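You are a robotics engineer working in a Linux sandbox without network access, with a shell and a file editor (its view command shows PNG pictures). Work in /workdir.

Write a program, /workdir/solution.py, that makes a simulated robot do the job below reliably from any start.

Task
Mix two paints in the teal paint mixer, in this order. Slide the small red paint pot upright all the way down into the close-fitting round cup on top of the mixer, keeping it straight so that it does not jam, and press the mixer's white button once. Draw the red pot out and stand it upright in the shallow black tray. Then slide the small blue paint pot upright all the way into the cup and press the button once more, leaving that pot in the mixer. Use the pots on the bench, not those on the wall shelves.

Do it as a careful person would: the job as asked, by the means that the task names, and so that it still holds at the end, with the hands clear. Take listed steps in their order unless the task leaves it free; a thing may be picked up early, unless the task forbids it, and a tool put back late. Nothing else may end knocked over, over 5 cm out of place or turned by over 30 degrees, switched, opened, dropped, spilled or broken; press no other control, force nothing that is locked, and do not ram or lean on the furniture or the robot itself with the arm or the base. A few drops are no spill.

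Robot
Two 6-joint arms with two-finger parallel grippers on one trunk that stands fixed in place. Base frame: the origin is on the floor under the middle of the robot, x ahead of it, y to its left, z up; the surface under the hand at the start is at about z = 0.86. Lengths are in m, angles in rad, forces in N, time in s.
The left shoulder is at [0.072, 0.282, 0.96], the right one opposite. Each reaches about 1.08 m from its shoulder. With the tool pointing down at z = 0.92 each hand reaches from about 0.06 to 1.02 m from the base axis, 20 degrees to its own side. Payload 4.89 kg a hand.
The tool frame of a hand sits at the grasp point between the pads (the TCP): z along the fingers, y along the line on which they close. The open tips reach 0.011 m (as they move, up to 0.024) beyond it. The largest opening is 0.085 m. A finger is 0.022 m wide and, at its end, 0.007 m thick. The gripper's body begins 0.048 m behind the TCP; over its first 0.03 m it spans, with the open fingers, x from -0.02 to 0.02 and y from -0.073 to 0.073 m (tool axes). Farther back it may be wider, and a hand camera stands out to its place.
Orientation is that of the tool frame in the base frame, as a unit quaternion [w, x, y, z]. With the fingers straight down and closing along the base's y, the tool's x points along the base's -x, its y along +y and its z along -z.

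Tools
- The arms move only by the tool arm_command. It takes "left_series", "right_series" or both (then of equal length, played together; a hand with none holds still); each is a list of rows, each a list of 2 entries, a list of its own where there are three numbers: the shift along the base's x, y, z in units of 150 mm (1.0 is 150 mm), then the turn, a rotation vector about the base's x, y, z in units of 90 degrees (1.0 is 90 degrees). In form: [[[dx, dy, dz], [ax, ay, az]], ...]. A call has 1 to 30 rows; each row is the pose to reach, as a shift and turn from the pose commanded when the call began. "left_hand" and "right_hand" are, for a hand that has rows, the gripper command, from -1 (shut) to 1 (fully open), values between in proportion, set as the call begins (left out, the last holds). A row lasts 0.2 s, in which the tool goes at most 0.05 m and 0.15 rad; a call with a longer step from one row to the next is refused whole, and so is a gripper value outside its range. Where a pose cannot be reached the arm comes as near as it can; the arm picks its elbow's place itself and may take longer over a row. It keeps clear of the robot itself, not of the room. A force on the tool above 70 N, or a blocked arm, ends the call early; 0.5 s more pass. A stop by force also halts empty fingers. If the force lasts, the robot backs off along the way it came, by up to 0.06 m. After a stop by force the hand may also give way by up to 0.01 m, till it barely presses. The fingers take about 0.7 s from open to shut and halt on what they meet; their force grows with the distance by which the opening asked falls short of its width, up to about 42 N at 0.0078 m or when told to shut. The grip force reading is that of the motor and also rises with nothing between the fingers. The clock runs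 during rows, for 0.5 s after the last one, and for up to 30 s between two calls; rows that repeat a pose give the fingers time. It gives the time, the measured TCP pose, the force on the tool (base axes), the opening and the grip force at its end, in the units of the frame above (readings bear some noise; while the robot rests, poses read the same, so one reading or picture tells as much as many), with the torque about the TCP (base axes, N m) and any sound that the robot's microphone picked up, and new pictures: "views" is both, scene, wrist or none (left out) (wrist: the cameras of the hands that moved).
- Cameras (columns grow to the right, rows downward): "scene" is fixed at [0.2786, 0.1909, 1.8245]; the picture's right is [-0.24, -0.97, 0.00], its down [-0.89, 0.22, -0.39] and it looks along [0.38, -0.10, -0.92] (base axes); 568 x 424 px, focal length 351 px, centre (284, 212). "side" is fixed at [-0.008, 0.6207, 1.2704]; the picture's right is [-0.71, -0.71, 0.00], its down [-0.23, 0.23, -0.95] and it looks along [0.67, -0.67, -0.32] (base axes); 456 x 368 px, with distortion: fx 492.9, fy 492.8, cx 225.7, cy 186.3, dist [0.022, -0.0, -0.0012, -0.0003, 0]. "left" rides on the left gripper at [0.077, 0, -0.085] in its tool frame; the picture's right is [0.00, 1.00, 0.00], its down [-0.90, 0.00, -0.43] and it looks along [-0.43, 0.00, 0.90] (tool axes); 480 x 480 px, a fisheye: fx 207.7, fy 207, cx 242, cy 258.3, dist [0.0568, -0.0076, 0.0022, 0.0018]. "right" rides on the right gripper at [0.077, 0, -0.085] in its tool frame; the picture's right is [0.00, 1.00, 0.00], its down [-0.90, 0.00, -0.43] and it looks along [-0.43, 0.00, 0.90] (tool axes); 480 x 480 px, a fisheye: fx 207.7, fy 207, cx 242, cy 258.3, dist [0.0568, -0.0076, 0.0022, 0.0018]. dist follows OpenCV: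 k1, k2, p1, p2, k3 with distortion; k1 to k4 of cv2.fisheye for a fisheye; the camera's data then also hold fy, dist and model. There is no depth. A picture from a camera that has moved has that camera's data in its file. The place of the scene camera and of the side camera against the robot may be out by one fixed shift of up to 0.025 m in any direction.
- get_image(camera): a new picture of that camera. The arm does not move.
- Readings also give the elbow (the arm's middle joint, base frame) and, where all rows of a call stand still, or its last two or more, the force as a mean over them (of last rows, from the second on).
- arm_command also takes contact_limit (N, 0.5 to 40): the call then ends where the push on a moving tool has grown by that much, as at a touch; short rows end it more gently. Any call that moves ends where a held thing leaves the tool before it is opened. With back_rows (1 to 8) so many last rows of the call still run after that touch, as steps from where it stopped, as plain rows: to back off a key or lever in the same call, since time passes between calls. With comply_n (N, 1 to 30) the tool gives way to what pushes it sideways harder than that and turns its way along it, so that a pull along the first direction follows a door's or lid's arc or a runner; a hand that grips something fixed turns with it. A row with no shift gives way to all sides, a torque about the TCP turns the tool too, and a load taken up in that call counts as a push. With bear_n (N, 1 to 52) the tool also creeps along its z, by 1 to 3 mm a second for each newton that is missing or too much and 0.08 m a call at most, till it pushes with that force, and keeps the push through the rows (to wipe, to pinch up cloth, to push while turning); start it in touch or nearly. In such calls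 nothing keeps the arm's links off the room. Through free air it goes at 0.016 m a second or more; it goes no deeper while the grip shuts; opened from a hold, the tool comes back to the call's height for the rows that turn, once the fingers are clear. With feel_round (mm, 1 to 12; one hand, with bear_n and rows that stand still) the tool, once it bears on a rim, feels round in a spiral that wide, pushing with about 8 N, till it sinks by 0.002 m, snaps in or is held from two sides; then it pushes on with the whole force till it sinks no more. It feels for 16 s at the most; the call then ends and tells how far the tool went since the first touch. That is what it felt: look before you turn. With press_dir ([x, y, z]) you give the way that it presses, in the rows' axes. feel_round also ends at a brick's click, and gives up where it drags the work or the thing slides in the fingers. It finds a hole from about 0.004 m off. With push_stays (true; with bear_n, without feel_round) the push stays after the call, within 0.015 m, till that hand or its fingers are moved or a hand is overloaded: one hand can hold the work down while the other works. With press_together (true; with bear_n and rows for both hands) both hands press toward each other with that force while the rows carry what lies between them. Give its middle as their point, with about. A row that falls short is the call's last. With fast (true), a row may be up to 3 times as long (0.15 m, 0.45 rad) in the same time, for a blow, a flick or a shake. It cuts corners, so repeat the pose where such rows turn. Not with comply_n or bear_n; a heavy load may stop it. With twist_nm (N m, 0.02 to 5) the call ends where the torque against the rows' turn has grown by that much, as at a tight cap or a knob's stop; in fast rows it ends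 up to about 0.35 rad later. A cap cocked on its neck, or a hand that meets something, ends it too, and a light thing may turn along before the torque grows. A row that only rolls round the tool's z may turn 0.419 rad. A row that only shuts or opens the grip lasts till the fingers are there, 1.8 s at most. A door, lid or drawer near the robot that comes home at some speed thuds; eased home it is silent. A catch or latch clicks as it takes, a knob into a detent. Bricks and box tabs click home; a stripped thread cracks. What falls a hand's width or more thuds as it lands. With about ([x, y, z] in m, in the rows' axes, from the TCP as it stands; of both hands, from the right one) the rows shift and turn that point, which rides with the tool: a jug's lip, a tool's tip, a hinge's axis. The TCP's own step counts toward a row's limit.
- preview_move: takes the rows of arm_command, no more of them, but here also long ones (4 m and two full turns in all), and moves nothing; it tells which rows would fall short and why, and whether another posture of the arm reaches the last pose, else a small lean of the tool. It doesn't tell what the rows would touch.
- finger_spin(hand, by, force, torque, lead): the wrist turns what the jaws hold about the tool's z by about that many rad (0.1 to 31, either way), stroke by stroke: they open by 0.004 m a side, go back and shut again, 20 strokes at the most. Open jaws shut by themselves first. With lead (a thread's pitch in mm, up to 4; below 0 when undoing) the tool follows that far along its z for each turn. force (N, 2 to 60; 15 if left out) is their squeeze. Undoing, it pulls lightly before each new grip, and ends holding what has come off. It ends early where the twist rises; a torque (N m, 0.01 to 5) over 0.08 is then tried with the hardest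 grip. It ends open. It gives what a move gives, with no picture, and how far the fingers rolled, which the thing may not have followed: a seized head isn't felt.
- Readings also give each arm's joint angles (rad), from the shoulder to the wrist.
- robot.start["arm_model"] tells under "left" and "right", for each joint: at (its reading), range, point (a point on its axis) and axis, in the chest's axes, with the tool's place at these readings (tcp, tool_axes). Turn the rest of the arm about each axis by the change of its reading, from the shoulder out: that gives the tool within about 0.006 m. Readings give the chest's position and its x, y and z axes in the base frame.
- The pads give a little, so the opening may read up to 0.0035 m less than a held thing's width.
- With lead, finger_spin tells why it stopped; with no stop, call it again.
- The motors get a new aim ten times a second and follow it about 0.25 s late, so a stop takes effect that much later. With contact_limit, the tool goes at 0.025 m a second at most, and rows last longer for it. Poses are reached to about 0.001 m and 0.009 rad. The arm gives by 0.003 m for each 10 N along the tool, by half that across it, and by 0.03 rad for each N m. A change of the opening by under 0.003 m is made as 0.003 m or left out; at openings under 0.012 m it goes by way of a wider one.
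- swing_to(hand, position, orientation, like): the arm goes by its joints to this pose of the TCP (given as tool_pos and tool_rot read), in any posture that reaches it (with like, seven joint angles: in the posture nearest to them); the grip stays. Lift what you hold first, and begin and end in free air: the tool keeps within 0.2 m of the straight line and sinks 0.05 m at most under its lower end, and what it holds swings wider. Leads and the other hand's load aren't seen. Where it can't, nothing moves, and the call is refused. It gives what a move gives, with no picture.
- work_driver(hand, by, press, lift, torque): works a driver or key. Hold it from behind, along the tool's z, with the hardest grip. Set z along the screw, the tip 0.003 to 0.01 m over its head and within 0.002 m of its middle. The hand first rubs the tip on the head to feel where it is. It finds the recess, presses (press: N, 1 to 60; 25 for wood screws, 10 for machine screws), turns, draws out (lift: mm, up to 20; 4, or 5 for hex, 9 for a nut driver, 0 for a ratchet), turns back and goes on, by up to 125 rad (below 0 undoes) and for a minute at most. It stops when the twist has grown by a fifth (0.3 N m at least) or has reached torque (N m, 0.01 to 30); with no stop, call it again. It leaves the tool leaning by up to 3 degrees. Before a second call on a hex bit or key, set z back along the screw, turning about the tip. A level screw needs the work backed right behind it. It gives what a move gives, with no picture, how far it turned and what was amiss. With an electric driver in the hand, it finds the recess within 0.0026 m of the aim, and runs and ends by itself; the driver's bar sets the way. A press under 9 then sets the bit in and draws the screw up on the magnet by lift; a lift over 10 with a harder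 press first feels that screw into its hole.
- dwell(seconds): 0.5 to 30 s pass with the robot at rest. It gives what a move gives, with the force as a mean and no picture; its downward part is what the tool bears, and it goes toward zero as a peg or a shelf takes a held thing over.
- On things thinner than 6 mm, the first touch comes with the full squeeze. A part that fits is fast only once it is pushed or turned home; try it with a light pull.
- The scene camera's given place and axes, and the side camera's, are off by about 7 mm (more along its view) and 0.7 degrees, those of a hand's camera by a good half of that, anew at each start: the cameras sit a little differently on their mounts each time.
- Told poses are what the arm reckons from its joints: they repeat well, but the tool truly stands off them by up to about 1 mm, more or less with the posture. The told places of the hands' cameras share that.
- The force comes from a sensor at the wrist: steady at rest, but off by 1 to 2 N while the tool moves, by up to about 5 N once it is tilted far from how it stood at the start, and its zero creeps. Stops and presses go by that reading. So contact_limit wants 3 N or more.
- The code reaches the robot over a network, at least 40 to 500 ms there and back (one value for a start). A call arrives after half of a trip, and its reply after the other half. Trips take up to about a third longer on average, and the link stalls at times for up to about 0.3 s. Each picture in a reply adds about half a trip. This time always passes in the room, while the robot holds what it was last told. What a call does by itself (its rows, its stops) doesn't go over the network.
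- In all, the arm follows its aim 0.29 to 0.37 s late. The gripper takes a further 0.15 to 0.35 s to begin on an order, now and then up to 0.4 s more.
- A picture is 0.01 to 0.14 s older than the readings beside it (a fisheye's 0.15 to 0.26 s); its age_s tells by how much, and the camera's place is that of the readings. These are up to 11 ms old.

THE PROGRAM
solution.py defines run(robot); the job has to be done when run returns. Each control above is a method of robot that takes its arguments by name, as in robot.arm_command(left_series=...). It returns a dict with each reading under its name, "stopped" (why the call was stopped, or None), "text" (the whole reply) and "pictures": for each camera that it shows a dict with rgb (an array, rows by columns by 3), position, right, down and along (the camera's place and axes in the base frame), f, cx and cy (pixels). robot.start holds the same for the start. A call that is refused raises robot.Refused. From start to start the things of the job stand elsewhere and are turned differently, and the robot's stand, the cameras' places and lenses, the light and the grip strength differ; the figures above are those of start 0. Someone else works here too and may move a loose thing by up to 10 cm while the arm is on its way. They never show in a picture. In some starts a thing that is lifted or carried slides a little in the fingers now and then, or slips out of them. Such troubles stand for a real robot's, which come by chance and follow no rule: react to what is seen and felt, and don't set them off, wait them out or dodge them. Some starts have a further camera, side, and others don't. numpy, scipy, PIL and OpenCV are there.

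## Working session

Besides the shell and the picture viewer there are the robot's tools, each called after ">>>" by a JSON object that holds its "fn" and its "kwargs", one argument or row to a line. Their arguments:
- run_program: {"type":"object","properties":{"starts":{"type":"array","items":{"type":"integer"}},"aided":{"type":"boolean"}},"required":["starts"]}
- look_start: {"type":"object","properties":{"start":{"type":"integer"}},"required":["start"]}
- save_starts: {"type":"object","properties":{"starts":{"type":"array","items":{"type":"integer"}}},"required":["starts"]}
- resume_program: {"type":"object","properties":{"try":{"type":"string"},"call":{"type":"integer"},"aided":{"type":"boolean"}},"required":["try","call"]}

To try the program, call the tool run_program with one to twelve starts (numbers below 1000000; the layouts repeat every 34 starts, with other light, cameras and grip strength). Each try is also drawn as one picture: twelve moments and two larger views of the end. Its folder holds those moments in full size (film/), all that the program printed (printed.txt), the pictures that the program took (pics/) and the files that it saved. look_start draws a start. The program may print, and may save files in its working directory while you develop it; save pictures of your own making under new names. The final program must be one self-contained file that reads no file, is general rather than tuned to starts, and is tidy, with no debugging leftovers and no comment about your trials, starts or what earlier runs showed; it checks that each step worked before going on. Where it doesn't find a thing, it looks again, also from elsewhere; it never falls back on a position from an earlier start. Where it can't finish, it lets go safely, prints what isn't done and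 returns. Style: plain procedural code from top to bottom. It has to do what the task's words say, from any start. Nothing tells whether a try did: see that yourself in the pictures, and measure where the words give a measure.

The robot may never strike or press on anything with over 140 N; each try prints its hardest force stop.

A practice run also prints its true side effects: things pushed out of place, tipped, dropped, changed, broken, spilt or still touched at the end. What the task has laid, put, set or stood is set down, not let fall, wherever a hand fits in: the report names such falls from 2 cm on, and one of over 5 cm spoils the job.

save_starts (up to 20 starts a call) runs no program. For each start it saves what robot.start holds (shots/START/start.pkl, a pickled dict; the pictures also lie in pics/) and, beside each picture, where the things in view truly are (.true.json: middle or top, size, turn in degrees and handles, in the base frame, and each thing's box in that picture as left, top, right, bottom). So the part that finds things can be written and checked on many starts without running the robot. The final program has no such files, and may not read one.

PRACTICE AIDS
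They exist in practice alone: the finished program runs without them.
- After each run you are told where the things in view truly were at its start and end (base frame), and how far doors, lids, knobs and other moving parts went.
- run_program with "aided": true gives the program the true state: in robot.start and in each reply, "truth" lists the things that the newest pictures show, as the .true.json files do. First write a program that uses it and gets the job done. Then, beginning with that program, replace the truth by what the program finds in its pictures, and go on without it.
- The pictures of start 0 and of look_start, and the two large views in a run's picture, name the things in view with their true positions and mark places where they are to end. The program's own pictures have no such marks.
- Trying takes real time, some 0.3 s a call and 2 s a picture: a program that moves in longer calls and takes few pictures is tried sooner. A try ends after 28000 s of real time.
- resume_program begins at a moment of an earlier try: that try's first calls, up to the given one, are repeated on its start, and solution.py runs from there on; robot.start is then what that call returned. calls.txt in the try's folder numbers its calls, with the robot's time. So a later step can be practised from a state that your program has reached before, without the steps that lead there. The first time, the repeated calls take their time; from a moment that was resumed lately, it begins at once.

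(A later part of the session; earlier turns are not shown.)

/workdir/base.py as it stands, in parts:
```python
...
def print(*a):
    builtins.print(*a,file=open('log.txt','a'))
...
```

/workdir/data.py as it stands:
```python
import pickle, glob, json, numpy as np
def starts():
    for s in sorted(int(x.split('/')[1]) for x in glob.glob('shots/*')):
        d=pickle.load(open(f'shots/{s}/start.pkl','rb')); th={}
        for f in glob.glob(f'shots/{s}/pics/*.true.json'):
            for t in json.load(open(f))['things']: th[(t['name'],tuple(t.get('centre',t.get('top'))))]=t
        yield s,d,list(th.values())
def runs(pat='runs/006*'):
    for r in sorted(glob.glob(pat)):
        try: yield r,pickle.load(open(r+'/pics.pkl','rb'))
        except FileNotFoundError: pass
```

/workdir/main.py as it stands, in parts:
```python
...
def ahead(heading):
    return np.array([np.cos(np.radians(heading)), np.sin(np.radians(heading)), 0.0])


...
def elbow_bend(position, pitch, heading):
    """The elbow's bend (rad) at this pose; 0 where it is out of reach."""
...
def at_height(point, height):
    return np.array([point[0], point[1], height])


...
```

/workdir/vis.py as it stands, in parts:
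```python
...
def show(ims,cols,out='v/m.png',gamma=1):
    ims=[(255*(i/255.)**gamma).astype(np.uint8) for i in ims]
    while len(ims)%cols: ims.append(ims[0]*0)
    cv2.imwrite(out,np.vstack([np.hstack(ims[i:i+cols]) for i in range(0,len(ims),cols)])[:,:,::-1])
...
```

>>> {"fn": "run_program", "kwargs": {
  "starts": [1,2,3,4,5,7],
  "aided": true
}}

```text
start 1: the program ran to its end; ended at 321 s after 158 calls; force stops 0; side effects: paint was dropped, not set down; picture: runs/013_start1/film.png
truly, at the start (base frame, m): bright paint pot middle [0.612, 0.081, 0.883], turned 152.0 degrees; paint mixer cup top [0.935, -0.01, 0.926], turned -90.0 degrees; paint mixer shake button middle [0.865, 0.02, 0.923], slid to -0.0 (shut 0.0, open 0.002); badge tray inside top [0.489, -0.18, 0.863], turned 0.0 degrees; bright paint pot middle [0.516, 0.209, 0.883], turned 116.0 degrees; badge tray middle [0.489, -0.18, 0.87], turned 0.0 degrees; badge press lever middle [0.798, -0.2, 1.191], turned to -0.0 degrees (shut 0.0, open 35.0); sponge middle [0.52, 0.38, 0.876]; raw dragon casting middle [0.655, 0.3, 0.913], turned -90.0 degrees; badge blank middle [0.604, -0.16, 0.862], turned -90.0 degrees; raw robot casting middle [0.655, 0.21, 0.896], turned -90.0 degrees; badge blank middle [0.604, -0.24, 0.862], turned -90.0 degrees; water jug middle [0.595, 0.52, 0.932], turned -90.0 degrees; badge press ram middle [0.82, -0.2, 1.043], slid to -0.0 (shut 0.0, open 0.087); bright paint pot middle [0.704, -0.02, 0.883], turned 0.0 degrees; curing box start button middle [0.77, 0.28, 0.903], slid to -0.0 (shut 0.0, open 0.002)
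truly, at the end (base frame, m): bright paint pot middle [0.491, -0.179, 0.887], turned 12.0 degrees; paint mixer cup top [0.935, -0.01, 0.926], turned 129.0 degrees; paint mixer shake button middle [0.865, 0.02, 0.923], slid to -0.0 (shut 0.0, open 0.002); badge tray inside top [0.489, -0.18, 0.863], turned 0.0 degrees; bright paint pot middle [0.618, 0.168, 0.876], turned 79.0 degrees; raw robot casting middle [0.661, 0.212, 0.896], turned -90.0 degrees; raw dragon casting middle [0.655, 0.3, 0.913], turned -90.0 degrees; sponge middle [0.52, 0.38, 0.876]; bright paint pot middle [0.704, -0.02, 0.883], turned 0.0 degrees; badge tray middle [0.489, -0.18, 0.87], turned 0.0 degrees; badge blank middle [0.604, -0.16, 0.862], turned -90.0 degrees; curing box start button middle [0.77, 0.28, 0.903], slid to -0.0 (shut 0.0, open 0.002); night bus bagged disc middle [0.556, -0.549, 0.876], turned -86.0 degrees; slow tide bagged disc middle [0.555, -0.55, 0.865], turned -90.0 degrees
truly, parts that move: paint mixer shake button slides from 0 (shut) to 2 (open) mm: -0 at the start, -0 to 2.5 on the way, -0 at the end; badge press lever turns from 0 (shut) to 35 (open) degrees: -0 at the start, -0 to -0 on the way, -0 at the end; badge press ram slides from 0 (shut) to 87 (open) mm: -0 at the start, -0 to -0 on the way, -0 at the end; curing box start button slides from 0 (shut) to 2 (open) mm: -0 at the start, -0 to -0 on the way, -0 at the end; paint mixer spinning cup turns from 0 (shut) to 360 (open) degrees: 0 at the start, -1020.3 to 0.9 on the way, -579.1 at the end; curing box hood turns from 0 (shut) to 85 (open) degrees: -0 at the start, -0 to -0 on the way, -0 at the end; sleeve sealer dwell knob turns from 0 (shut) to 60 (open) degrees: 0 at the start, 0 to 0 on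 the way, 0 at the end; ultrasonic bath start button slides from 0 (shut) to 2 (open) mm: -0 at the start, -0 to -0 on the way, -0 at the end
Stopped: the blue pot was not found where the hand can take it. Not done: blue pot into the cup, mix the blue paint.

start 2: the program ran to its end; ended at 244 s after 144 calls; force stops 0; side effects: none; picture: runs/013_start2/film.png
truly, at the start (base frame, m): bright paint pot middle [0.703, -0.048, 0.883], turned 115.0 degrees; paint mixer cup top [0.935, -0.01, 0.926], turned -90.0 degrees; paint mixer shake button middle [0.865, 0.02, 0.923], slid to -0.0 (shut 0.0, open 0.002); badge tray inside top [0.52, -0.125, 0.863], turned 0.0 degrees; bright paint pot middle [0.484, 0.08, 0.883], turned 63.0 degrees; badge press lever middle [0.798, -0.2, 1.191], turned to -0.0 degrees (shut 0.0, open 35.0); raw robot casting middle [0.655, 0.21, 0.896], turned -90.0 degrees; raw dragon casting middle [0.655, 0.3, 0.913], turned -90.0 degrees; sponge middle [0.52, 0.38, 0.876]; badge press ram middle [0.82, -0.2, 1.043], slid to -0.0 (shut 0.0, open 0.087); badge tray middle [0.52, -0.125, 0.87], turned 0.0 degrees; curing box start button middle [0.77, 0.28, 0.903], slid to -0.0 (shut 0.0, open 0.002); badge blank middle [0.635, -0.185, 0.862], turned -90.0 degrees; water jug middle [0.595, 0.52, 0.932], turned -90.0 degrees; badge blank middle [0.635, -0.105, 0.862], turned -90.0 degrees; bright paint pot middle [0.735, 0.035, 0.883], turned 0.0 degrees
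truly, at the end (base frame, m): bright paint pot middle [0.524, -0.125, 0.887], turned -129.0 degrees; paint mixer cup top [0.935, -0.01, 0.926], turned 155.0 degrees; paint mixer shake button middle [0.865, 0.02, 0.923], slid to -0.0 (shut 0.0, open 0.002); badge tray inside top [0.52, -0.125, 0.863], turned 0.0 degrees; bright paint pot middle [0.935, -0.01, 0.949], turned -159.0 degrees; raw robot casting middle [0.655, 0.21, 0.896], turned -90.0 degrees; raw dragon casting middle [0.655, 0.3, 0.913], turned -90.0 degrees; badge tray middle [0.52, -0.125, 0.87], turned 0.0 degrees; sponge middle [0.52, 0.38, 0.876]; bright paint pot middle [0.735, 0.035, 0.883], turned 0.0 degrees; badge blank middle [0.635, -0.105, 0.862], turned -90.0 degrees; curing box start button middle [0.77, 0.28, 0.903], slid to -0.0 (shut 0.0, open 0.002); badge blank middle [0.635, -0.185, 0.862], turned -90.0 degrees; night bus bagged disc middle [0.556, -0.549, 0.876], turned -86.0 degrees; slow tide bagged disc middle [0.555, -0.55, 0.865], turned -90.0 degrees
truly, parts that move: paint mixer shake button slides from 0 (shut) to 2 (open) mm: -0 at the start, -0 to 2.5 on the way, -0 at the end; badge press lever turns from 0 (shut) to 35 (open) degrees: -0 at the start, -0 to -0 on the way, -0 at the end; badge press ram slides from 0 (shut) to 87 (open) mm: -0 at the start, -0 to -0 on the way, -0 at the end; curing box start button slides from 0 (shut) to 2 (open) mm: -0 at the start, -0 to -0 on the way, -0 at the end; paint mixer spinning cup turns from 0 (shut) to 360 (open) degrees: 0 at the start, -271.4 to 1430.9 on the way, 1194.5 at the end; curing box hood turns from 0 (shut) to 85 (open) degrees: -0 at the start, -0 to -0 on the way, -0 at the end; sleeve sealer dwell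 knob turns from 0 (shut) to 60 (open) degrees: 0 at the start, 0 to 0 on the way, 0 at the end

start 3: the program ran to its end; ended at 224 s after 137 calls; force stops 0; side effects: none; picture: runs/013_start3/film.png
truly, at the start (base frame, m): bright paint pot middle [0.482, 0.151, 0.883], turned 150.0 degrees; paint mixer cup top [0.935, 0.04, 0.926], turned -90.0 degrees; paint mixer shake button middle [0.865, 0.07, 0.923], slid to -0.0 (shut 0.0, open 0.002); badge tray inside top [0.47, -0.13, 0.863], turned 0.0 degrees; bright paint pot middle [0.584, 0.095, 0.883], turned 98.0 degrees; badge tray middle [0.47, -0.13, 0.87], turned 0.0 degrees; badge press lever middle [0.798, -0.15, 1.191], turned to -0.0 degrees (shut 0.0, open 35.0); badge blank middle [0.585, -0.11, 0.862], turned -90.0 degrees; badge blank middle [0.585, -0.19, 0.862], turned -90.0 degrees; raw robot casting middle [0.655, 0.26, 0.896], turned -90.0 degrees; raw dragon casting middle [0.655, 0.35, 0.913], turned -90.0 degrees; badge press ram middle [0.82, -0.15, 1.043], slid to -0.0 (shut 0.0, open 0.087); sponge middle [0.52, 0.43, 0.876]; bright paint pot middle [0.685, 0.03, 0.883], turned 0.0 degrees; curing box start button middle [0.77, 0.33, 0.903], slid to -0.0 (shut 0.0, open 0.002)
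truly, at the end (base frame, m): bright paint pot middle [0.469, -0.131, 0.887], turned -30.0 degrees; paint mixer cup top [0.935, 0.04, 0.926], turned 78.0 degrees; paint mixer shake button middle [0.865, 0.07, 0.923], slid to -0.0 (shut 0.0, open 0.002); badge tray inside top [0.47, -0.13, 0.863], turned 0.0 degrees; bright paint pot middle [0.935, 0.04, 0.949], turned 53.0 degrees; raw robot casting middle [0.655, 0.26, 0.896], turned -90.0 degrees; bright paint pot middle [0.685, 0.03, 0.883], turned 0.0 degrees; badge tray middle [0.47, -0.13, 0.87], turned 0.0 degrees; badge blank middle [0.585, -0.11, 0.862], turned -90.0 degrees; raw dragon casting middle [0.655, 0.35, 0.913], turned -90.0 degrees; sponge middle [0.52, 0.43, 0.876]; badge blank middle [0.585, -0.19, 0.862], turned -90.0 degrees; curing box start button middle [0.77, 0.33, 0.903], slid to -0.0 (shut 0.0, open 0.002); badge press lever middle [0.798, -0.15, 1.191], turned to -0.0 degrees (shut 0.0, open 35.0); night bus bagged disc middle [0.556, -0.499, 0.876], turned -86.0 degrees; disc mailer middle [0.525, -0.67, 0.868], turned -90.0 degrees
truly, parts that move: paint mixer shake button slides from 0 (shut) to 2 (open) mm: -0 at the start, -0 to 2.5 on the way, -0 at the end; badge press lever turns from 0 (shut) to 35 (open) degrees: -0 at the start, -0 to -0 on the way, -0 at the end; badge press ram slides from 0 (shut) to 87 (open) mm: -0 at the start, -0 to -0 on the way, -0 at the end; curing box start button slides from 0 (shut) to 2 (open) mm: -0 at the start, -0 to -0 on the way, -0 at the end; paint mixer spinning cup turns from 0 (shut) to 360 (open) degrees: 0 at the start, -1409.8 to 0.1 on the way, -1247.8 at the end; curing box hood turns from 0 (shut) to 85 (open) degrees: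 -0 at the start, -0 to -0 on the way, -0 at the end; sleeve sealer dwell knob turns from 0 (shut) to 60 (open) degrees: 0 at the start, 0 to 0 on the way, 0 at the end

start 4: the program ran to its end; ended at 309 s after 208 calls; force stops 0; side effects: none; picture: runs/013_start4/film.png
truly, at the start (base frame, m): bright paint pot middle [0.43, 0.045, 0.883], turned 68.0 degrees; paint mixer cup top [0.935, -0.06, 0.926], turned -90.0 degrees; paint mixer shake button middle [0.865, -0.03, 0.923], slid to -0.0 (shut 0.0, open 0.002); badge tray inside top [0.582, -0.23, 0.863], turned 0.0 degrees; bright paint pot middle [0.729, -0.015, 0.883], turned 75.0 degrees; badge press lever middle [0.798, -0.25, 1.191], turned to -0.0 degrees (shut 0.0, open 35.0); raw robot casting middle [0.655, 0.16, 0.896], turned -90.0 degrees; badge tray middle [0.582, -0.23, 0.87], turned 0.0 degrees; sponge middle [0.52, 0.33, 0.876]; raw dragon casting middle [0.655, 0.25, 0.913], turned -90.0 degrees; badge press ram middle [0.82, -0.25, 1.043], slid to -0.0 (shut 0.0, open 0.087)
truly, at the end (base frame, m): bright paint pot middle [0.583, -0.226, 0.887], turned -48.0 degrees; paint mixer cup top [0.935, -0.06, 0.926], turned -160.0 degrees; paint mixer shake button middle [0.865, -0.03, 0.923], slid to -0.0 (shut 0.0, open 0.002); badge tray inside top [0.582, -0.23, 0.863], turned 0.0 degrees; bright paint pot middle [0.936, -0.061, 0.949], turned 152.0 degrees; raw robot casting middle [0.655, 0.16, 0.896], turned -90.0 degrees; sponge middle [0.52, 0.33, 0.876]; raw dragon casting middle [0.655, 0.25, 0.913], turned -90.0 degrees; curing box start button middle [0.77, 0.23, 0.903], slid to -0.0 (shut 0.0, open 0.002); water jug middle [0.595, 0.47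, 0.932], turned -90.0 degrees; night bus bagged disc middle [0.556, -0.599, 0.876], turned -86.0 degrees; slow tide bagged disc middle [0.555, -0.6, 0.865], turned -90.0 degrees
truly, parts that move: paint mixer shake button slides from 0 (shut) to 2 (open) mm: -0 at the start, -0 to 2.5 on the way, -0 at the end; badge press lever turns from 0 (shut) to 35 (open) degrees: -0 at the start, -0 to -0 on the way, -0 at the end; badge press ram slides from 0 (shut) to 87 (open) mm: -0 at the start, -0 to -0 on the way, -0 at the end; curing box start button slides from 0 (shut) to 2 (open) mm: -0 at the start, -0 to -0 on the way, -0 at the end; curing box hood turns from 0 (shut) to 85 (open) degrees: -0 at the start, -0 to -0 on the way, -0 at the end; sleeve sealer dwell knob turns from 0 (shut) to 60 (open) degrees: 0 at the start, 0 to 0 on the way, 0 at the end; paint mixer spinning cup turns from 0 (shut) to 360 (open) degrees: 0 at the start, -319.8 to 2126.4 on the way, 1869.7 at the end

start 5: the program ran to its end; ended at 208 s after 144 calls; force stops 0; side effects: none; picture: runs/013_start5/film.png
truly, at the start (base frame, m): bright paint pot middle [0.445, 0.156, 0.883], turned -27.0 degrees; paint mixer cup top [0.935, -0.06, 0.926], turned -90.0 degrees; paint mixer shake button middle [0.865, -0.03, 0.923], slid to -0.0 (shut 0.0, open 0.002); badge tray inside top [0.52, -0.192, 0.863], turned 0.0 degrees; bright paint pot middle [0.67, -0.05, 0.883], turned -91.0 degrees; badge press lever middle [0.798, -0.25, 1.191], turned to -0.0 degrees (shut 0.0, open 35.0); badge tray middle [0.52, -0.192, 0.87], turned 0.0 degrees; badge blank middle [0.635, -0.172, 0.862], turned -90.0 degrees; sponge middle [0.52, 0.33, 0.876]; badge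 blank middle [0.635, -0.252, 0.862], turned -90.0 degrees; badge press ram middle [0.82, -0.25, 1.043], slid to -0.0 (shut 0.0, open 0.087); raw robot casting middle [0.655, 0.16, 0.896], turned -90.0 degrees; raw dragon casting middle [0.655, 0.25, 0.913], turned -90.0 degrees
truly, at the end (base frame, m): bright paint pot middle [0.521, -0.194, 0.887], turned -75.0 degrees; paint mixer cup top [0.935, -0.06, 0.926], turned -168.0 degrees; paint mixer shake button middle [0.865, -0.03, 0.923], slid to -0.0 (shut 0.0, open 0.002); badge tray inside top [0.52, -0.192, 0.863], turned 0.0 degrees; bright paint pot middle [0.934, -0.059, 0.949], turned 157.0 degrees; raw robot casting middle [0.655, 0.16, 0.896], turned -90.0 degrees; sponge middle [0.52, 0.33, 0.876]; raw dragon casting middle [0.655, 0.25, 0.913], turned -90.0 degrees; curing box start button middle [0.77, 0.23, 0.903], slid to -0.0 (shut 0.0, open 0.002); bright paint pot middle [0.744, -0.03, 0.883], turned 11.0 degrees; badge tray middle [0.52, -0.192, 0.87], turned 0.0 degrees; water jug middle [0.595, 0.47, 0.932], turned -90.0 degrees; badge blank middle [0.635, -0.172, 0.862], turned -90.0 degrees; night bus bagged disc middle [0.556, -0.599, 0.876], turned -86.0 degrees; slow tide bagged disc middle [0.555, -0.6, 0.865], turned -90.0 degrees
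truly, parts that move: paint mixer shake button slides from 0 (shut) to 2 (open) mm: -0 at the start, -0 to 2.5 on the way, -0 at the end; badge press lever turns from 0 (shut) to 35 (open) degrees: -0 at the start, -0 to -0 on the way, -0 at the end; badge press ram slides from 0 (shut) to 87 (open) mm: -0 at the start, -0 to -0 on the way, -0 at the end; curing box start button slides from 0 (shut) to 2 (open) mm: -0 at the start, -0 to -0 on the way, -0 at the end; curing box hood turns from 0 (shut) to 85 (open) degrees: -0 at the start, -0 to -0 on the way, -0 at the end; sleeve sealer dwell knob turns from 0 (shut) to 60 (open) degrees: 0 at the start, 0 to 0 on the way, 0 at the end; paint mixer spinning cup turns from 0 (shut) to 360 (open) degrees: 0 at the start, -0.9 to 1732.2 on the way, 1158.2 at the end

start 7: the program ran to its end; ended at 72 s after 52 calls; force stops 0; side effects: none; picture: runs/013_start7/film.png
truly, at the start (base frame, m): bright paint pot middle [0.478, -0.008, 0.883], turned 165.0 degrees; paint mixer cup top [0.935, -0.01, 0.926], turned -90.0 degrees; paint mixer shake button middle [0.865, 0.02, 0.923], slid to -0.0 (shut 0.0, open 0.002); badge tray inside top [0.52, -0.273, 0.863], turned 0.0 degrees; bright paint pot middle [0.548, 0.006, 0.883], turned -111.0 degrees; badge press lever middle [0.798, -0.2, 1.191], turned to -0.0 degrees (shut 0.0, open 35.0); badge tray middle [0.52, -0.273, 0.87], turned 0.0 degrees; badge blank middle [0.635, -0.253, 0.862], turned -90.0 degrees; badge press ram middle [0.82, -0.2, 1.043], slid to -0.0 (shut 0.0, open 0.087)
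truly, at the end (base frame, m): bright paint pot middle [0.55, -0.086, 0.876], turned 108.0 degrees; paint mixer cup top [0.935, -0.01, 0.926], turned -90.0 degrees; paint mixer shake button middle [0.865, 0.02, 0.923], slid to -0.0 (shut 0.0, open 0.002); badge tray inside top [0.52, -0.273, 0.863], turned 0.0 degrees; bright paint pot middle [0.548, 0.006, 0.883], turned -111.0 degrees; raw robot casting middle [0.655, 0.21, 0.896], turned -90.0 degrees; raw dragon casting middle [0.655, 0.3, 0.913], turned -90.0 degrees; sponge middle [0.52, 0.38, 0.876]; curing box start button middle [0.77, 0.28, 0.903], slid to -0.0 (shut 0.0, open 0.002); bright paint pot middle [0.735, -0.113, 0.883], turned 0.0 degrees; night bus bagged disc middle [0.556, -0.549, 0.876], turned -86.0 degrees; slow tide bagged disc middle [0.555, -0.55, 0.865], turned -90.0 degrees
truly, parts that move: paint mixer shake button slides from 0 (shut) to 2 (open) mm: -0 at the start, -0 to -0 on the way, -0 at the end; badge press lever turns from 0 (shut) to 35 (open) degrees: -0 at the start, -0 to -0 on the way, -0 at the end; badge press ram slides from 0 (shut) to 87 (open) mm: -0 at the start, -0 to -0 on the way, -0 at the end; curing box start button slides from 0 (shut) to 2 (open) mm: -0 at the start, -0 to -0 on the way, -0 at the end; paint mixer spinning cup turns from 0 (shut) to 360 (open) degrees: 0 at the start, 0 to 0 on the way, 0 at the end; curing box hood turns from 0 (shut) to 85 (open) degrees: -0 at the start, -0 to -0 on the way, -0 at the end; sleeve sealer dwell knob turns from 0 (shut) to 60 (open) degrees: 0 at the start, 0 to 0 on the way, 0 at the end
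Stopped: the red pot was not found where the hand can take it. Not done: red pot into the cup, mix the red paint, red pot into the tray, blue pot into the cup, mix the blue paint.
```

```bash
cd /workdir && for s in 7; do echo == $s; sed -n '/FAULT now/,$p' runs/013_start$s/log.txt | cut -c1-170 | head -40; done; for s in 1 2 3 4 5; do echo == $s; sed -n '/FAULT now/,$p' runs/013_start$s/log.txt | grep -v "^ *#" | grep -n "stand_up\|lying\|pick_from" | cut -c1-170|head -24; done
```

```text
== 7
== 1
2:  pick_from_bench blue
11:  -> pick_from_bench = False
12:  pick_from_mixer blue
14:  -> pick_from_mixer = False
15:  stand_up blue
16:   -> lying_pots blue = [(array([0.62 , 0.17 , 0.882]), 348)]
17:   -> lying_pots blue [0.62  0.17  0.882] = [(array([0.618, 0.17 , 0.882]), 348)]
18:   -> lying_pots blue = [(array([0.618, 0.166, 0.882]), 342), (array([0.49 , 0.34 , 0.882]), 84), (array([0.532, 0.34 , 0.882]), 84)]
19:   -> lying_pots blue [0.618 0.166 0.882] = [(array([0.618, 0.17 , 0.882]), 348)]
20:   -> lying_pots blue [0.49  0.34  0.882] = []
21:   -> lying_pots blue = [(array([0.622, 0.17 , 0.882]), 0)]
22:   -> lying_pots blue [0.622 0.17  0.882] = [(array([0.618, 0.17 , 0.882]), 348)]
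23:   -> lying_pots blue = [(array([0.62 , 0.174, 0.882]), 48)]
24:   -> lying_pots blue [0.62  0.174 0.882] = [(array([0.618, 0.17 , 0.882]), 348)]
25:  -> stand_up = False
== 2
2:  pick_from_bench red
15:  -> pick_from_bench = True
59:  pick_from_bench blue
67:  -> pick_from_bench = True
== 3
2:  pick_from_bench red
10:  -> pick_from_bench = True
54:  pick_from_bench blue
62:  -> pick_from_bench = True
== 4
2:  pick_from_bench red
11:  -> pick_from_bench = False
12:  pick_from_mixer red
14:  -> pick_from_mixer = False
15:  stand_up red
16:   -> lying_pots red = [(array([0.528, 0.032, 0.882]), 0)]
17:   -> lying_pots red [0.528 0.032 0.882] = [(array([0.528, 0.03 , 0.882]), 0)]
19:  -> stand_up = True
20:  pick_from_bench red
29:  -> pick_from_bench = True
73:  pick_from_bench blue
81:  -> pick_from_bench = True
100:  pick_from_bench blue
108:  -> pick_from_bench = True
== 5
2:  pick_from_bench blue
10:  -> pick_from_bench = True
```

```bash
cd /workdir && sed -n '/stand_up red/,/-> stand_up/p' runs/013_start4/log.txt | cut -c1-170; echo; sed -n '/stand_up blue/,/-> stand_up/p' runs/013_start1/log.txt | cut -c1-190 | head -18; echo;  sed -n '/load_mixer red/,$p' runs/013_start7/log.txt | cut -c1-250 | head -30; grep -n "FAULT" runs/013*/log.txt
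```

```text
  stand_up red
   #49 arm_c t 76.2 [0.4596, 0.1199, 1.1201] F [3.5, -0.2, 0.3] gap 0.0413 
   #50 pic 22 left
   -> lying_pots red = [(array([0.528, 0.032, 0.882]), 0)]
   #51 arm_c t 79.3 [0.448, 0.0317, 1.0205] F [3.3, 0.3, 0.9] gap 0.0551 
   #52 pic 23 left ([0.526, 0.03, 0.876], 88)
   -> lying_pots red [0.528 0.032 0.882] = [(array([0.528, 0.03 , 0.882]), 0)]
   #53 arm_c t 81.3 [0.4595, 0.1202, 1.1197] F [3.9, -0.5, -0.6] gap 0.0551 
   #54 arm_c t 85.4 [0.4608, 0.1195, 1.1206] F [-1.3, -0.8, -0.2] gap 0.0551 
   #55 arm_c t 87.3 [0.5386, 0.0301, 1.0194] F [-1.9, -0.5, 0.3] gap 0.0551 
   #56 arm_c t 93.6 [0.5388, 0.0305, 0.8864] F [-0.9, -0.6, 1.1] gap 0.0551 
   #57 arm_c t 96.1 [0.5391, 0.0304, 0.8865] F [-1.7, -0.9, 0.3] gap 0.0317 
   #58 arm_c t 98.2 [0.5386, 0.0304, 1.0197] F [-1.7, -0.9, -0.3] gap 0.0317 
   #59 arm_c t 100.1 [0.4608, 0.12, 1.12] F [-1.1, -0.6, -0.3] gap 0.0317 
   #60 arm_c t 104.6 [0.4598, 0.1198, 1.1198] F [4.0, -0.3, -0.1] gap 0.0317 
   put_back
    #61 arm_c t 108.5 [0.4271, 0.0388, 1.0177] F [2.1, -1.1, 2.5] gap 0.0317 
    #62 arm_c t 110.0 [0.4268, 0.0389, 0.9316] F [2.1, -2.1, 1.6] gap 0.0317 
    #63 arm_c t 113.2 [0.4274, 0.0384, 0.9029] F [2.5, -1.7, 2.8] gap 0.0317 stopped in row 12 (left hand): the force on the tool changed by as much as was asked; the 
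    #64 arm_c t 115.7 [0.4274, 0.0384, 0.9029] F [2.2, -1.6, 2.4] gap 0.0416 
    #65 arm_c t 117.5 [0.4268, 0.0384, 1.0203] F [2.0, -1.2, 1.6] gap 0.0416 
  -> stand_up = True

  stand_up blue
   #112 arm_c t 193.9 [0.4599, 0.1195, 1.1194] F [0.1, -0.7, -0.1] gap 0.0412 
   #113 pic 45 left
   -> lying_pots blue = [(array([0.62 , 0.17 , 0.882]), 348)]
   #114 arm_c t 198.1 [0.5408, 0.1586, 1.0203] F [-1.3, -0.4, 0.1] gap 0.0552 
   #115 pic 46 left ([0.618, 0.168, 0.876], 88)
   -> lying_pots blue [0.62  0.17  0.882] = [(array([0.618, 0.17 , 0.882]), 348)]
   #116 arm_c t 200.9 [0.4602, 0.1203, 1.1201] F [0.5, 0.0, -0.3] gap 0.0552 
   #117 arm_c t 205.4 [0.4599, 0.1204, 1.1201] F [-1.2, 0.6, -0.1] gap 0.0552 
   #118 arm_c t 207.9 [0.6284, 0.1674, 1.0196] F [-1.3, -0.3, 0.0] gap 0.0552 
   #119 arm_c t 213.2 [0.6286, 0.1674, 0.9205] F [-1.1, -0.5, 0.2] gap 0.0552 stopped in row 4 (left hand): the force on the tool changed by as much as was asked; the c
   #120 arm_c t 215.3 [0.629, 0.1673, 1.0206] F [-0.8, -0.2, -0.7] gap 0.0552 
   #121 arm_c t 217.9 [0.46, 0.1207, 1.1196] F [-0.6, 0.1, 0.0] gap 0.0552 
   #122 arm_c t 222.2 [0.4602, 0.1194, 1.1204] F [-0.3, -0.4, 0.3] gap 0.0552 
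   #123 arm_c t 224.9 [0.4198, -0.0999, 1.1299] F [-0.1, 0.1, 0.0] gap 0.0552 
   #124 pic 47 left
   -> lying_pots blue = [(array([0.618, 0.166, 0.882]), 342), (array([0.49 , 0.34 , 0.882]), 84), (array([0.532, 0.34 , 0.882]), 84)]
   #125 arm_c t 230.0 [0.5391, 0.1559, 1.0204] F [-1.0, -0.8, 0.3] gap 0.0552 

 load_mixer red
  pick_from_bench red
   #22 arm_c t 34.3 [0.4602, 0.1198, 1.1198] F [-0.8, -1.4, 2.3] gap 0.0853 
   #23 pic 9 left
   -> pot_guesses . red = [array([ 0.479 , -0.0079,  0.906 ])]
   #24 arm_c t 36.9 [0.369, -0.0075, 1.0203] F [0.2, -1.5, 1.8] gap 0.0415 
   #25 pic 10 left ([0.478, -0.008, 0.883], 0)
   -> find_lid red [ 0.479  -0.0079  0.906 ] = [ 0.4769 -0.0069  0.9088]
   -> clearest_heading . [ 0.4769 -0.0069  0.906 ] = 12.847
   #26 arm_c t 38.8 [0.4704, -0.0086, 1.0054] F [-0.6, -1.9, 3.3] gap 0.0415 
   grasp red [ 0.4769 -0.0069  0.906 ] 12.847
    #27 arm_c t 40.1 [0.4701, -0.0084, 0.9437] F [-0.3, -2.3, 3.2] gap 0.0415 
    #28 pic 11 left ([0.517, -0.081, 0.883], 0) ([0.548, 0.006, 0.883], 0)
    -> find_lid red [ 0.4769 -0.0069  0.906 ] = [ 0.5112 -0.0688  0.9075]
    #29 arm_c t 41.9 [0.4696, -0.0082, 1.02] F [-0.1, -1.8, 2.3] gap 0.0415 
   -> grasp = [ 0.5112 -0.0688  0.9075]
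   #30 arm_c t 43.6 [0.4016, -0.0688, 1.0203] F [0.0, -1.1, 2.7] gap 0.0415 
   #31 pic 12 left ([0.517, -0.081, 0.883], 0)
   -> find_lid red [ 0.5112 -0.0688  0.906 ] = [ 0.5171 -0.0807  0.9083]
   -> clearest_heading . [ 0.5171 -0.0807  0.906 ] = -0.109
   #32 arm_c t 45.5 [0.5098, -0.0805, 1.0046] F [0.0, -2.0, 2.3] gap 0.0415 
   grasp red [ 0.5171 -0.0807  0.906 ] -0.109
    #33 arm_c t 46.8 [0.5106, -0.0813, 0.9436] F [-0.7, -1.7, 3.7] gap 0.0415 
    #34 pic 13 left ([0.517, -0.081, 0.883], 0) ([0.548, 0.006, 0.883], 0)
    -> find_lid red [ 0.5171 -0.0807  0.906 ] = [ 0.5169 -0.0813  0.907 ]
    #35 arm_c t 49.5 [0.5101, -0.0809, 0.9047] F [0.2, -1.9, 3.0] gap 0.0415 
    #36 pic 14 left ([0.517, -0.081, 0.883], 0) ([0.548, 0.006, 0.883], 0)
    -> find_lid red [ 0.5169 -0.0813  0.906 ] = [ 0.5176 -0.0809  0.9055]
    #37 arm_c t 52.3 [0.51, -0.0808, 0.9048] F [0.1, -1.6, 3.3] gap 0.0316 
    #38 arm_c t 53.8 [0.5093, -0.0814, 1.0145] F [-0.7, -2.3, 2.3] gap 0.0 stopped in row 5 (left hand): the held thing left the tool; the commanded pose is now the 
runs/013_start1/log.txt:1: FAULT plan (9, 0.1)
runs/013_start1/log.txt:170:  FAULT now
runs/013_start2/log.txt:1: FAULT plan (2, 0.6)
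runs/013_start2/log.txt:55:  FAULT now
runs/013_start3/log.txt:1: FAULT plan (2, 0.1)
runs/013_start3/log.txt:55:  FAULT now
runs/013_start4/log.txt:1: FAULT plan (2, 0.1)
runs/013_start4/log.txt:55:  FAULT now
runs/013_start5/log.txt:1: FAULT plan (9, 0.1)
runs/013_start5/log.txt:172:  FAULT now
runs/013_start7/log.txt:1: FAULT plan (2, 0.3)
```

```bash
cd /workdir && sed -n '/#38 arm_c/,$p' runs/013_start7/log.txt | cut -c1-330 | head -12; echo; grep -n "left the tool" runs/*/log.txt | cut -c1-200; sed -n '/load_mixer blue/,/lower blue/p' runs/013_start4/log.txt | grep -v find_lid | cut -c1-190 | head -40
```

```text
    #38 arm_c t 53.8 [0.5093, -0.0814, 1.0145] F [-0.7, -2.3, 2.3] gap 0.0 stopped in row 5 (left hand): the held thing left the tool; the commanded pose is now the 
   -> grasp = [ 0.5176 -0.0809  0.906 ]
   #39 arm_c t 55.3 [0.4077, -0.0805, 1.0202] F [-0.1, -1.1, 1.6] gap 0.0411 
   #40 pic 15 left
   -> find_lid red [ 0.5176 -0.0809  0.906 ] = None
   #41 arm_c t 57.2 [0.4198, -0.1002, 1.1298] F [-1.0, -1.0, 2.0] gap 0.0411 
   #42 pic 16 left
   -> pot_guesses . red = []
   #43 pic 17 scene
   -> pot_guesses . red = []
   #44 arm_c t 61.3 [0.4399, 0.3002, 1.1205] F [0.2, -1.1, 1.8] gap 0.0411 
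   #45 pic 18 left

runs/013_start7/log.txt:63:    #38 arm_c t 53.8 [0.5093, -0.0814, 1.0145] F [-0.7, -2.3, 2.3] gap 0.0 stopped in row 5 (left hand): the held thing left the tool; the commanded pose is now the 
 load_mixer blue
  pick_from_bench blue
   #132 arm_c t 206.8 [0.4602, 0.1201, 1.1199] F [3.8, -0.7, 0.1] gap 0.0416 
   #133 pic 49 left
   -> pot_guesses . blue = [array([ 0.7305, -0.0152,  0.906 ])]
   #134 arm_c t 209.7 [0.6203, -0.0157, 1.0198] F [2.8, -0.1, 0.4] gap 0.0416 
   #135 pic 50 left ([0.729, -0.015, 0.883], 0)
   -> clearest_heading . [ 0.7308 -0.0149  0.906 ] = -1.609
   #136 arm_c t 211.4 [0.7243, -0.0143, 1.0053] F [4.3, 0.5, -0.7] gap 0.0416 
   grasp blue [ 0.7308 -0.0149  0.906 ] -1.609
    #137 arm_c t 212.8 [0.7231, -0.0142, 0.9439] F [4.3, -0.5, -0.4] gap 0.0416 
    #138 pic 51 left ([0.729, -0.015, 0.883], 0)
    #139 arm_c t 215.5 [0.7228, -0.0156, 0.9036] F [3.8, -1.0, -0.1] gap 0.0416 
    #140 pic 52 left ([0.729, -0.015, 0.883], 0)
    #141 arm_c t 218.3 [0.7227, -0.0156, 0.9038] F [4.1, -0.4, 0.4] gap 0.0317 
    #142 arm_c t 220.2 [0.723, -0.0154, 1.0208] F [4.7, -0.9, -0.9] gap 0.032 
   -> grasp = [ 0.7296 -0.0147  0.906 ]
  -> pick_from_bench = True
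  #143 arm_c t 221.5 [0.7353, -0.0602, 1.0251] F [4.4, -0.5, -0.5] gap 0.032 
  #144 arm_c t 223.6 [0.9284, -0.0595, 1.0104] F [3.9, -0.8, -0.4] gap 0.032 
  lower blue [ 0.9354 -0.0603  0.926 ] -4.000
```

```bash
cd /workdir && grep -n "blue\|FAULT\|gap 0.0 " runs/013_start4/log.txt | grep -v "find_lid\|held_lid" | cut -c1-190 | head -30; grep -n "left the tool" -r runs/*/calls.txt runs/*/printed.txt | head; sed -n 63p runs/013_start7/log.txt; head -3 runs/013_start7/calls.txt
```

```text
1: FAULT plan (2, 0.1)
55:  FAULT now
57:  #34 arm_c t 54.2 [0.5046, 0.0145, 1.0212] F [2.4, -1.0, 2.0] gap 0.0 
59:   #35 arm_c t 57.4 [0.4593, 0.1197, 1.1203] F [3.5, -0.7, -0.6] gap 0.0 
64:   #38 arm_c t 60.8 [0.4202, -0.1004, 1.1301] F [3.4, 0.0, 0.1] gap 0.0 
69:   #41 arm_c t 65.1 [0.4396, 0.3003, 1.1198] F [2.6, -1.0, 0.7] gap 0.0 
74:   #44 arm_c t 68.8 [0.3399, 0.0199, 1.1305] F [2.9, -0.2, -0.5] gap 0.0 
155:  #89 arm_c t 154.4 [0.8587, -0.0284, 1.0121] F [4.2, -0.4, -0.5] gap 0.0 
156:  #90 arm_c t 155.7 [0.8591, -0.0283, 0.9555] F [4.3, -0.7, -0.4] gap 0.0 
157:  #91 arm_c t 156.8 [0.8592, -0.0286, 0.9534] F [3.7, -0.2, -0.1] gap 0.0 
158:  #92 arm_c t 157.9 [0.8591, -0.0287, 0.9515] F [4.2, -0.1, 0.2] gap 0.0 
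159:  #93 arm_c t 159.0 [0.8592, -0.0286, 0.9504] F [4.6, -0.5, 2.7] gap 0.0 
160:  #94 arm_c t 160.1 [0.8591, -0.0286, 0.9493] F [5.4, 0.1, 4.1] gap 0.0 heard: click 
161:  #95 arm_c t 161.2 [0.8589, -0.0286, 0.9485] F [5.2, 0.0, 5.7] gap 0.0 
163:  #97 dwell t 163.1 [0.8589, -0.0286, 0.9485] F [5.0, -0.3, 5.6] gap 0.0 
165:  #99 dwell t 164.9 [0.8589, -0.0286, 0.9485] F [5.1, 0.0, 5.7] gap 0.0 
167:  #101 dwell t 166.7 [0.8589, -0.0286, 0.9485] F [5.2, -0.2, 6.0] gap 0.0 
169:  #103 dwell t 168.5 [0.8589, -0.0286, 0.9485] F [5.0, -0.3, 5.8] gap 0.0 
171:  #105 dwell t 170.4 [0.8589, -0.0286, 0.9485] F [4.6, -0.1, 5.8] gap 0.0 
173:  #107 arm_c t 172.1 [0.8588, -0.0287, 1.0173] F [3.2, -0.6, -0.2] gap 0.0 
174:  #108 dwell t 174.7 [0.8588, -0.0287, 1.0172] F [3.4, -0.4, -0.5] gap 0.0 
225: load_mixer blue
226:  pick_from_bench blue
229:   -> pot_guesses . blue = [array([ 0.7305, -0.0152,  0.906 ])]
235:   grasp blue [ 0.7308 -0.0149  0.906 ] -1.609
248:  lower blue [ 0.9354 -0.0603  0.926 ] -4.000
285:  pick_from_bench blue
288:   -> pot_guesses . blue = [array([ 0.7331, -0.0142,  0.906 ])]
294:   grasp blue [ 0.7328 -0.0143  0.906 ] -1.505
307:  lower blue [ 0.9354 -0.0606  0.926 ] -4.000
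runs/004_start0/printed.txt:15: t 26.8 [0.4674, 0.1118, 1.0] F [1.2, 1.7, -0.1] T [-0.19, 0.1, -0.21] gap 0.0 33.7 q [0.545, -0.009, 0.0, 2.262, 2.824, 1.913, -2.662] stop stopped in row 3 (left hand): the held thing left the tool; the commanded pose is now the measured one []
    #38 arm_c t 53.8 [0.5093, -0.0814, 1.0145] F [-0.7, -2.3, 2.3] gap 0.0 stopped in row 5 (left hand): the held thing left the tool; the commanded pose is now the 
1 3.7 s arm_command
2 7.7 s swing_to
3 9.8 s arm_command
```

```bash
cd /workdir && sed -n '244,320p' runs/013_start4/log.txt | grep -v "held_lid blue" | cut -c1-190; sed -n 1,30p runs/004_start0/printed.txt | cut -c1-220
```

```text
   -> grasp = [ 0.7296 -0.0147  0.906 ]
  -> pick_from_bench = True
  #143 arm_c t 221.5 [0.7353, -0.0602, 1.0251] F [4.4, -0.5, -0.5] gap 0.032 
  #144 arm_c t 223.6 [0.9284, -0.0595, 1.0104] F [3.9, -0.8, -0.4] gap 0.032 
  lower blue [ 0.9354 -0.0603  0.926 ] -4.000
    #145 pic 53 left ([0.935, -0.06, 0.978], 9)
    -> find_lid blue [ 0.9284 -0.0595  1.0104] = [ 0.9324 -0.0594  0.9978]
   -> held_lid = [ 0.004   0.0001 -0.0126]
   #146 arm_c t 224.9 [0.9313, -0.0605, 1.0141] F [3.6, -0.9, -0.6] gap 0.032 
    #147 pic 54 left ([0.938, -0.061, 0.981], 9)
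    -> find_lid blue [ 0.9313 -0.0605  1.0141] = [ 0.9351 -0.0608  1.0013]
   -> held_lid = [ 0.0038 -0.0003 -0.0128]
   #148 arm_c t 227.6 [0.9315, -0.0604, 0.9972] F [4.4, 0.1, 1.6] gap 0.032 stopped in row 9 (left hand): the force on the tool changed by as much as was asked; the c
    #149 pic 55 left ([0.938, -0.061, 0.965], 9)
    -> find_lid blue [ 0.9315 -0.0604  0.9972] = [ 0.9356 -0.0607  0.9846]
   -> held_lid = [ 0.0041 -0.0003 -0.0126]
  -> lower = False
  put_back
   #150 arm_c t 228.9 [0.9314, -0.0604, 1.0207] F [4.8, -1.2, -0.9] gap 0.032 
   #151 arm_c t 231.0 [0.7358, -0.0602, 1.0255] F [4.1, -0.7, -0.7] gap 0.032 
   #152 arm_c t 232.3 [0.722, -0.0146, 1.0178] F [4.1, -0.4, -0.3] gap 0.032 
   #153 arm_c t 233.8 [0.7231, -0.0146, 0.9309] F [4.6, -0.3, -0.2] gap 0.032 
   #154 arm_c t 236.0 [0.7229, -0.0148, 0.9178] F [4.1, -0.8, 0.3] gap 0.032 stopped in row 8 (left hand): the force on the tool changed by as much as was asked; the c
   #155 arm_c t 238.3 [0.723, -0.0148, 0.9178] F [4.3, -0.6, 0.2] gap 0.0409 
   #156 arm_c t 240.2 [0.7232, -0.0147, 1.0204] F [4.5, -1.5, -0.5] gap 0.0409 
  locate_mixer
   #157 arm_c t 242.9 [0.46, 0.12, 1.1197] F [3.3, -0.5, -0.7] gap 0.0409 
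   #158 pic 56 left
   -> cup_guesses = [array([ 0.938, -0.062,  0.926])]
   #159 arm_c t 246.1 [0.7373, -0.0624, 1.0256] F [3.9, -0.6, -0.6] gap 0.0851 
   #160 pic 57 left ([0.732, -0.014, 0.883], 0)
   -> cup_guesses [ 0.938 -0.062  0.926] 0.100 = [array([ 0.938, -0.06 ,  0.926])]
   -> find_button [ 0.938 -0.06   0.926] = [ 0.866 -0.031  0.926]
   #161 arm_c t 248.4 [0.9309, -0.0589, 1.0006] F [3.4, -0.7, -0.4] gap 0.0851 
   #162 pic 58 left
   -> cup_guesses [ 0.938 -0.06   0.926] 0.070 = [array([ 0.936, -0.06 ,  0.926])]
   -> find_cup [ 0.938 -0.06   0.926] = [ 0.9354 -0.0606  0.926 ]
   #163 arm_c t 250.8 [0.7382, -0.0623, 1.0268] F [4.4, -0.7, -0.5] gap 0.0851 
  pick_from_bench blue
   #164 arm_c t 253.7 [0.4598, 0.1202, 1.1197] F [3.0, -0.5, -0.7] gap 0.0851 
   #165 pic 59 left
   -> pot_guesses . blue = [array([ 0.7331, -0.0142,  0.906 ])]
   #166 arm_c t 256.5 [0.6239, -0.0146, 1.0194] F [2.7, -0.3, -0.4] gap 0.0413 
   #167 pic 60 left ([0.732, -0.014, 0.883], 0)
   -> find_lid blue [ 0.7331 -0.0142  0.906 ] = [ 0.7328 -0.0143  0.9063]
   -> clearest_heading . [ 0.7328 -0.0143  0.906 ] = -1.505
   #168 arm_c t 258.3 [0.7252, -0.0139, 1.0048] F [4.1, -0.3, -0.7] gap 0.0413 
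   grasp blue [ 0.7328 -0.0143  0.906 ] -1.505
    #169 arm_c t 259.6 [0.7258, -0.0143, 0.9448] F [4.7, -0.7, 0.1] gap 0.0413 
    #170 pic 61 left ([0.732, -0.014, 0.883], 0)
    -> find_lid blue [ 0.7328 -0.0143  0.906 ] = [ 0.7318 -0.0147  0.9043]
    #171 arm_c t 262.4 [0.725, -0.0141, 0.9037] F [4.5, -0.4, -0.1] gap 0.0413 
    #172 pic 62 left ([0.732, -0.014, 0.883], 0)
    -> find_lid blue [ 0.7318 -0.0147  0.906 ] = [ 0.7321 -0.0145  0.9045]
    #173 arm_c t 265.1 [0.725, -0.014, 0.904] F [4.8, -1.0, 1.4] gap 0.0317 
    #174 arm_c t 267.0 [0.725, -0.0142, 1.0204] F [4.7, -0.9, -0.8] gap 0.0317 
   -> grasp = [ 0.7321 -0.0145  0.906 ]
  -> pick_from_bench = True
  #175 arm_c t 268.3 [0.7351, -0.061, 1.0255] F [4.4, 0.1, -1.2] gap 0.0317 
  #176 arm_c t 270.4 [0.9286, -0.0596, 1.0097] F [4.6, -1.1, -1.0] gap 0.0317 
  lower blue [ 0.9354 -0.0606  0.926 ] -4.000
    #177 pic 63 left ([0.935, -0.06, 0.989], 1)
    -> find_lid blue [ 0.9286 -0.0596  1.0097] = [ 0.9355 -0.0604  1.0098]
   -> held_lid = [ 0.0069 -0.0008  0.0001]
   #178 arm_c t 271.7 [0.9283, -0.0597, 1.0028] F [4.0, -0.6, -0.8] gap 0.0317 
    #179 pic 64 left ([0.935, -0.06, 0.982], 1)
    -> find_lid blue [ 0.9283 -0.0597  1.0028] = [ 0.9353 -0.0604  1.0026]
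   -> held_lid = [ 0.007  -0.0007 -0.0002]
   #180 arm_c t 275.4 [0.9285, -0.0606, 0.9705] F [4.1, -0.6, -0.1] gap 0.0317 stopped in row 14 (left hand): the force on the tool changed by as much as was asked; the 
    #181 pic 65 left ([0.935, -0.061, 0.949], 0)
    -> find_lid blue [ 0.9285 -0.0606  0.9705] = [ 0.9353 -0.0612  0.9702]
 t 3.2 [0.5599, 0.328, 1.2028] F [0.1, 0.6, 0.0] T [-0.09, 0.01, -0.01] gap 0.0851 0.0 q [-0.084, 0.007, 0.0, 1.412, 1.419, 1.571, -0.086] stop None []
 t 6.9 [0.5003, 0.0497, 1.1496] F [1.1, 1.9, -0.1] T [-0.22, 0.12, -0.19] gap 0.0851 0.1 q [0.623, -0.007, 0.0, 1.794, 2.274, 1.953, -2.527] stop None []
pitch 38 -4 {'red': array([0.478, 0.171, 0.883]), 'blue': array([0.51 , 0.353, 0.883])}
 t 9.8 [0.7347, 0.0406, 1.0267] F [1.2, 1.3, 0.3] T [-0.14, 0.13, -0.15] gap 0.0851 0.1 q [0.403, 0.487, 0.0, 1.553, 2.676, 1.777, -2.876] stop None []
 t 12.1 [0.9281, 0.0399, 0.9997] F [1.2, 1.9, -0.1] T [-0.22, 0.1, -0.22] gap 0.0851 0.0 q [0.309, 0.915, 0.0, 0.887, 2.449, 1.721, -2.951] stop None []
 t 14.3 [0.7349, 0.0403, 1.0257] F [0.9, 1.8, 0.1] T [-0.19, 0.08, -0.21] gap 0.0851 0.1 q [0.401, 0.487, 0.0, 1.559, 2.686, 1.77, -2.873] stop None []
 t 17.1 [0.4112, 0.1692, 1.0202] F [1.1, 1.3, -0.5] T [-0.16, 0.07, -0.16] gap 0.0592 0.1 q [0.473, -0.272, 0.0, 2.423, 2.752, 1.868, -2.737] stop None []
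   pot [0.478, 0.171, 0.883] tilt 0 rel [ 0.0668  0.0018 -0.1372]
 t 18.8 [0.471, 0.1704, 0.96] F [1.5, 1.8, -0.2] T [-0.21, 0.11, -0.2] gap 0.0592 0.0 q [0.394, -0.009, 0.0, 2.417, 3.023, 1.827, -2.796] stop None []
   pot [0.474, 0.108, 0.883] tilt 0 rel [ 0.003  -0.0624 -0.077 ]
 t 22.3 [0.4687, 0.1312, 0.9268] F [0.9, 1.8, 2.6] T [-0.23, 0.08, -0.17] gap 0.0596 0.4 q [0.496, 0.136, 0.0, 2.388, 3.121, 1.883, -2.705] stop stopped in row 3 (left hand): the force on the tool changed by as much as w
   pot [0.473, 0.109, 0.883] tilt 0 rel [ 0.0043 -0.0222 -0.0438]
grip t 25.4 [0.4679, 0.1317, 0.9319] F [0.0, 1.1, 14.8] T [-0.18, -0.01, -0.18] gap 0.0 31.2 q [0.499, 0.127, 0.0, 2.389, 3.121, 1.894, -2.716] stop None []
   pot [0.476, 0.121, 0.883] tilt 0 rel [ 0.0081 -0.0107 -0.0489]
 t 26.8 [0.4674, 0.1118, 1.0] F [1.2, 1.7, -0.1] T [-0.19, 0.1, -0.21] gap 0.0 33.7 q [0.545, -0.009, 0.0, 2.262, 2.824, 1.913, -2.662] stop stopped in row 3 (left hand): the held thing left the tool; the commanded pose 
   pot [0.475, 0.121, 0.883] tilt 0 rel [ 0.0076  0.0092 -0.117 ]
 t 29.5 [0.735, 0.0398, 1.0261] F [0.7, 1.7, -0.2] T [-0.21, 0.03, -0.21] gap 0.0 33.9 q [0.403, 0.489, 0.0, 1.55, 2.669, 1.778, -2.875] stop None []
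   pot [0.735, 0.072, 0.883] tilt 0 rel [ 0.      0.0322 -0.1431]
 t 31.8 [0.928, 0.0409, 0.9998] F [0.7, 2.1, -0.2] T [-0.25, 0.03, -0.24] gap 0.0 33.5 q [0.305, 0.909, 0.0, 0.897, 2.459, 1.712, -2.957] stop None []
   pot [0.735, 0.072, 0.883] tilt 0 rel [-0.193   0.0311 -0.1168]
put t 35.2 [0.9277, 0.0408, 0.9639] F [1.4, 1.8, 0.0] T [-0.2, 0.12, -0.21] gap 0.0 33.5 q [0.307, 0.937, 0.0, 0.941, 2.532, 1.712, -2.957] stop None []
   pot [0.735, 0.072, 0.883] tilt 0 rel [-0.1927  0.0312 -0.0809]
grip t 38.5 [0.9277, 0.0404, 0.9641] F [1.5, 1.6, -0.5] T [-0.18, 0.1, -0.21] gap 0.0561 0.1 q [0.307, 0.939, 0.0, 0.934, 2.524, 1.712, -2.955] stop None []
   pot [0.735, 0.072, 0.883] tilt 0 rel [-0.1927  0.0316 -0.0811]
 t 40.0 [0.9279, 0.0405, 1.0103] F [1.1, 1.8, -0.7] T [-0.22, 0.05, -0.22] gap 0.0561 0.2 q [0.305, 0.904, 0.0, 0.878, 2.433, 1.71, -2.955] stop None []
 t 41.6 [0.8595, 0.0704, 1.0113] F [1.3, 1.3, -0.7] T [-0.16, 0.04, -0.17] gap 0.0 33.8 q [0.298, 0.709, 0.0, 1.232, 2.594, 1.717, -2.96] stop None []
 t 43.0 [0.8586, 0.0705, 0.9596] F [1.3, 1.8, -0.3] T [-0.2, 0.11, -0.2] gap 0.0 34.1 q [0.297, 0.757, 0.0, 1.286, 2.697, 1.709, -2.957] stop None []
press t 45.7 [0.8585, 0.0706, 0.9489] F [1.2, 2.2, 7.9] T [-0.22, 0.03, -0.24] gap 0.0 31.7 q [0.298, 0.771, 0.0, 1.3, 2.73, 1.712, -2.969] stop None ['heard: click']
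: [[1.0, 0.0, 0.0002], [0.0, 1.0, 0.0], [-0.0002, 0.0, 1.0]]
heard: click
```

```bash
cd /workdir && python - <<'E'
import re,glob,numpy as np
for f in sorted(glob.glob('runs/0[01]*/log.txt')):
    L=open(f).read().split('\n'); out=[]
    for i,l in enumerate(L):
        if '-> held_lid = [' in l:
            o=np.array(l.split('[')[1].split(']')[0].split(),float)*1000
            t=re.findall(r'\], (\d+)\)',L[i-2])
            if o[2]<-1.5 or (t and max(map(int,t))>2): out.append((o.round().astype(int).tolist(),t))
    if out: print(f[5:-8],out[::3])
import main as M
from data import starts
tot=[];
for s,d,T in starts():
    if s>=34: continue
    for t in T:
        if t['name']=='bright paint pot' and t['yaw']!=0 and t['centre'][2]<0.9:
            c=np.array(t['centre']); ok=[]
            for h in range(0,360,15):
                g=M.at_height(c+0.011*M.ahead(h),0.886)
                ok.append([min(M.elbow_bend(M.at_height(g,z),p,h) for z in (0.886,1.02))>0.05 and max(M.elbow_bend(M.at_height(g,z),p,h) for z in (0.886,1.02))<2.86 for p in (-30,-15)])
            tot.append(np.mean(ok,0))
print(np.mean(tot,0),np.min(tot,0),len(tot))
E
python - <<'E'
import pickle
from vis import *
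P=pickle.load(open('/workdir/runs/013_start7/pics.pkl','rb'))
show([P[14]['rgb'],P[15]['rgb']],2,gamma=.7)
E
```

```text
009_start10 [([8, 0, -2], ['0']), ([7, 0, -2], ['0']), ([7, 0, -4], ['1'])]
009_start4 [([7, 0, -4], ['0']), ([8, 0, -5], ['1'])]
009_start7 [([7, 1, -5], ['1'])]
010_start24 [([6, 0, -2], ['1'])]
011_start29 [([7, 0, -2], ['0'])]
013_start4 [([4, 0, -13], ['9'])]
[0.95833333 0.98406863] [0.54166667 0.58333333] 68
```

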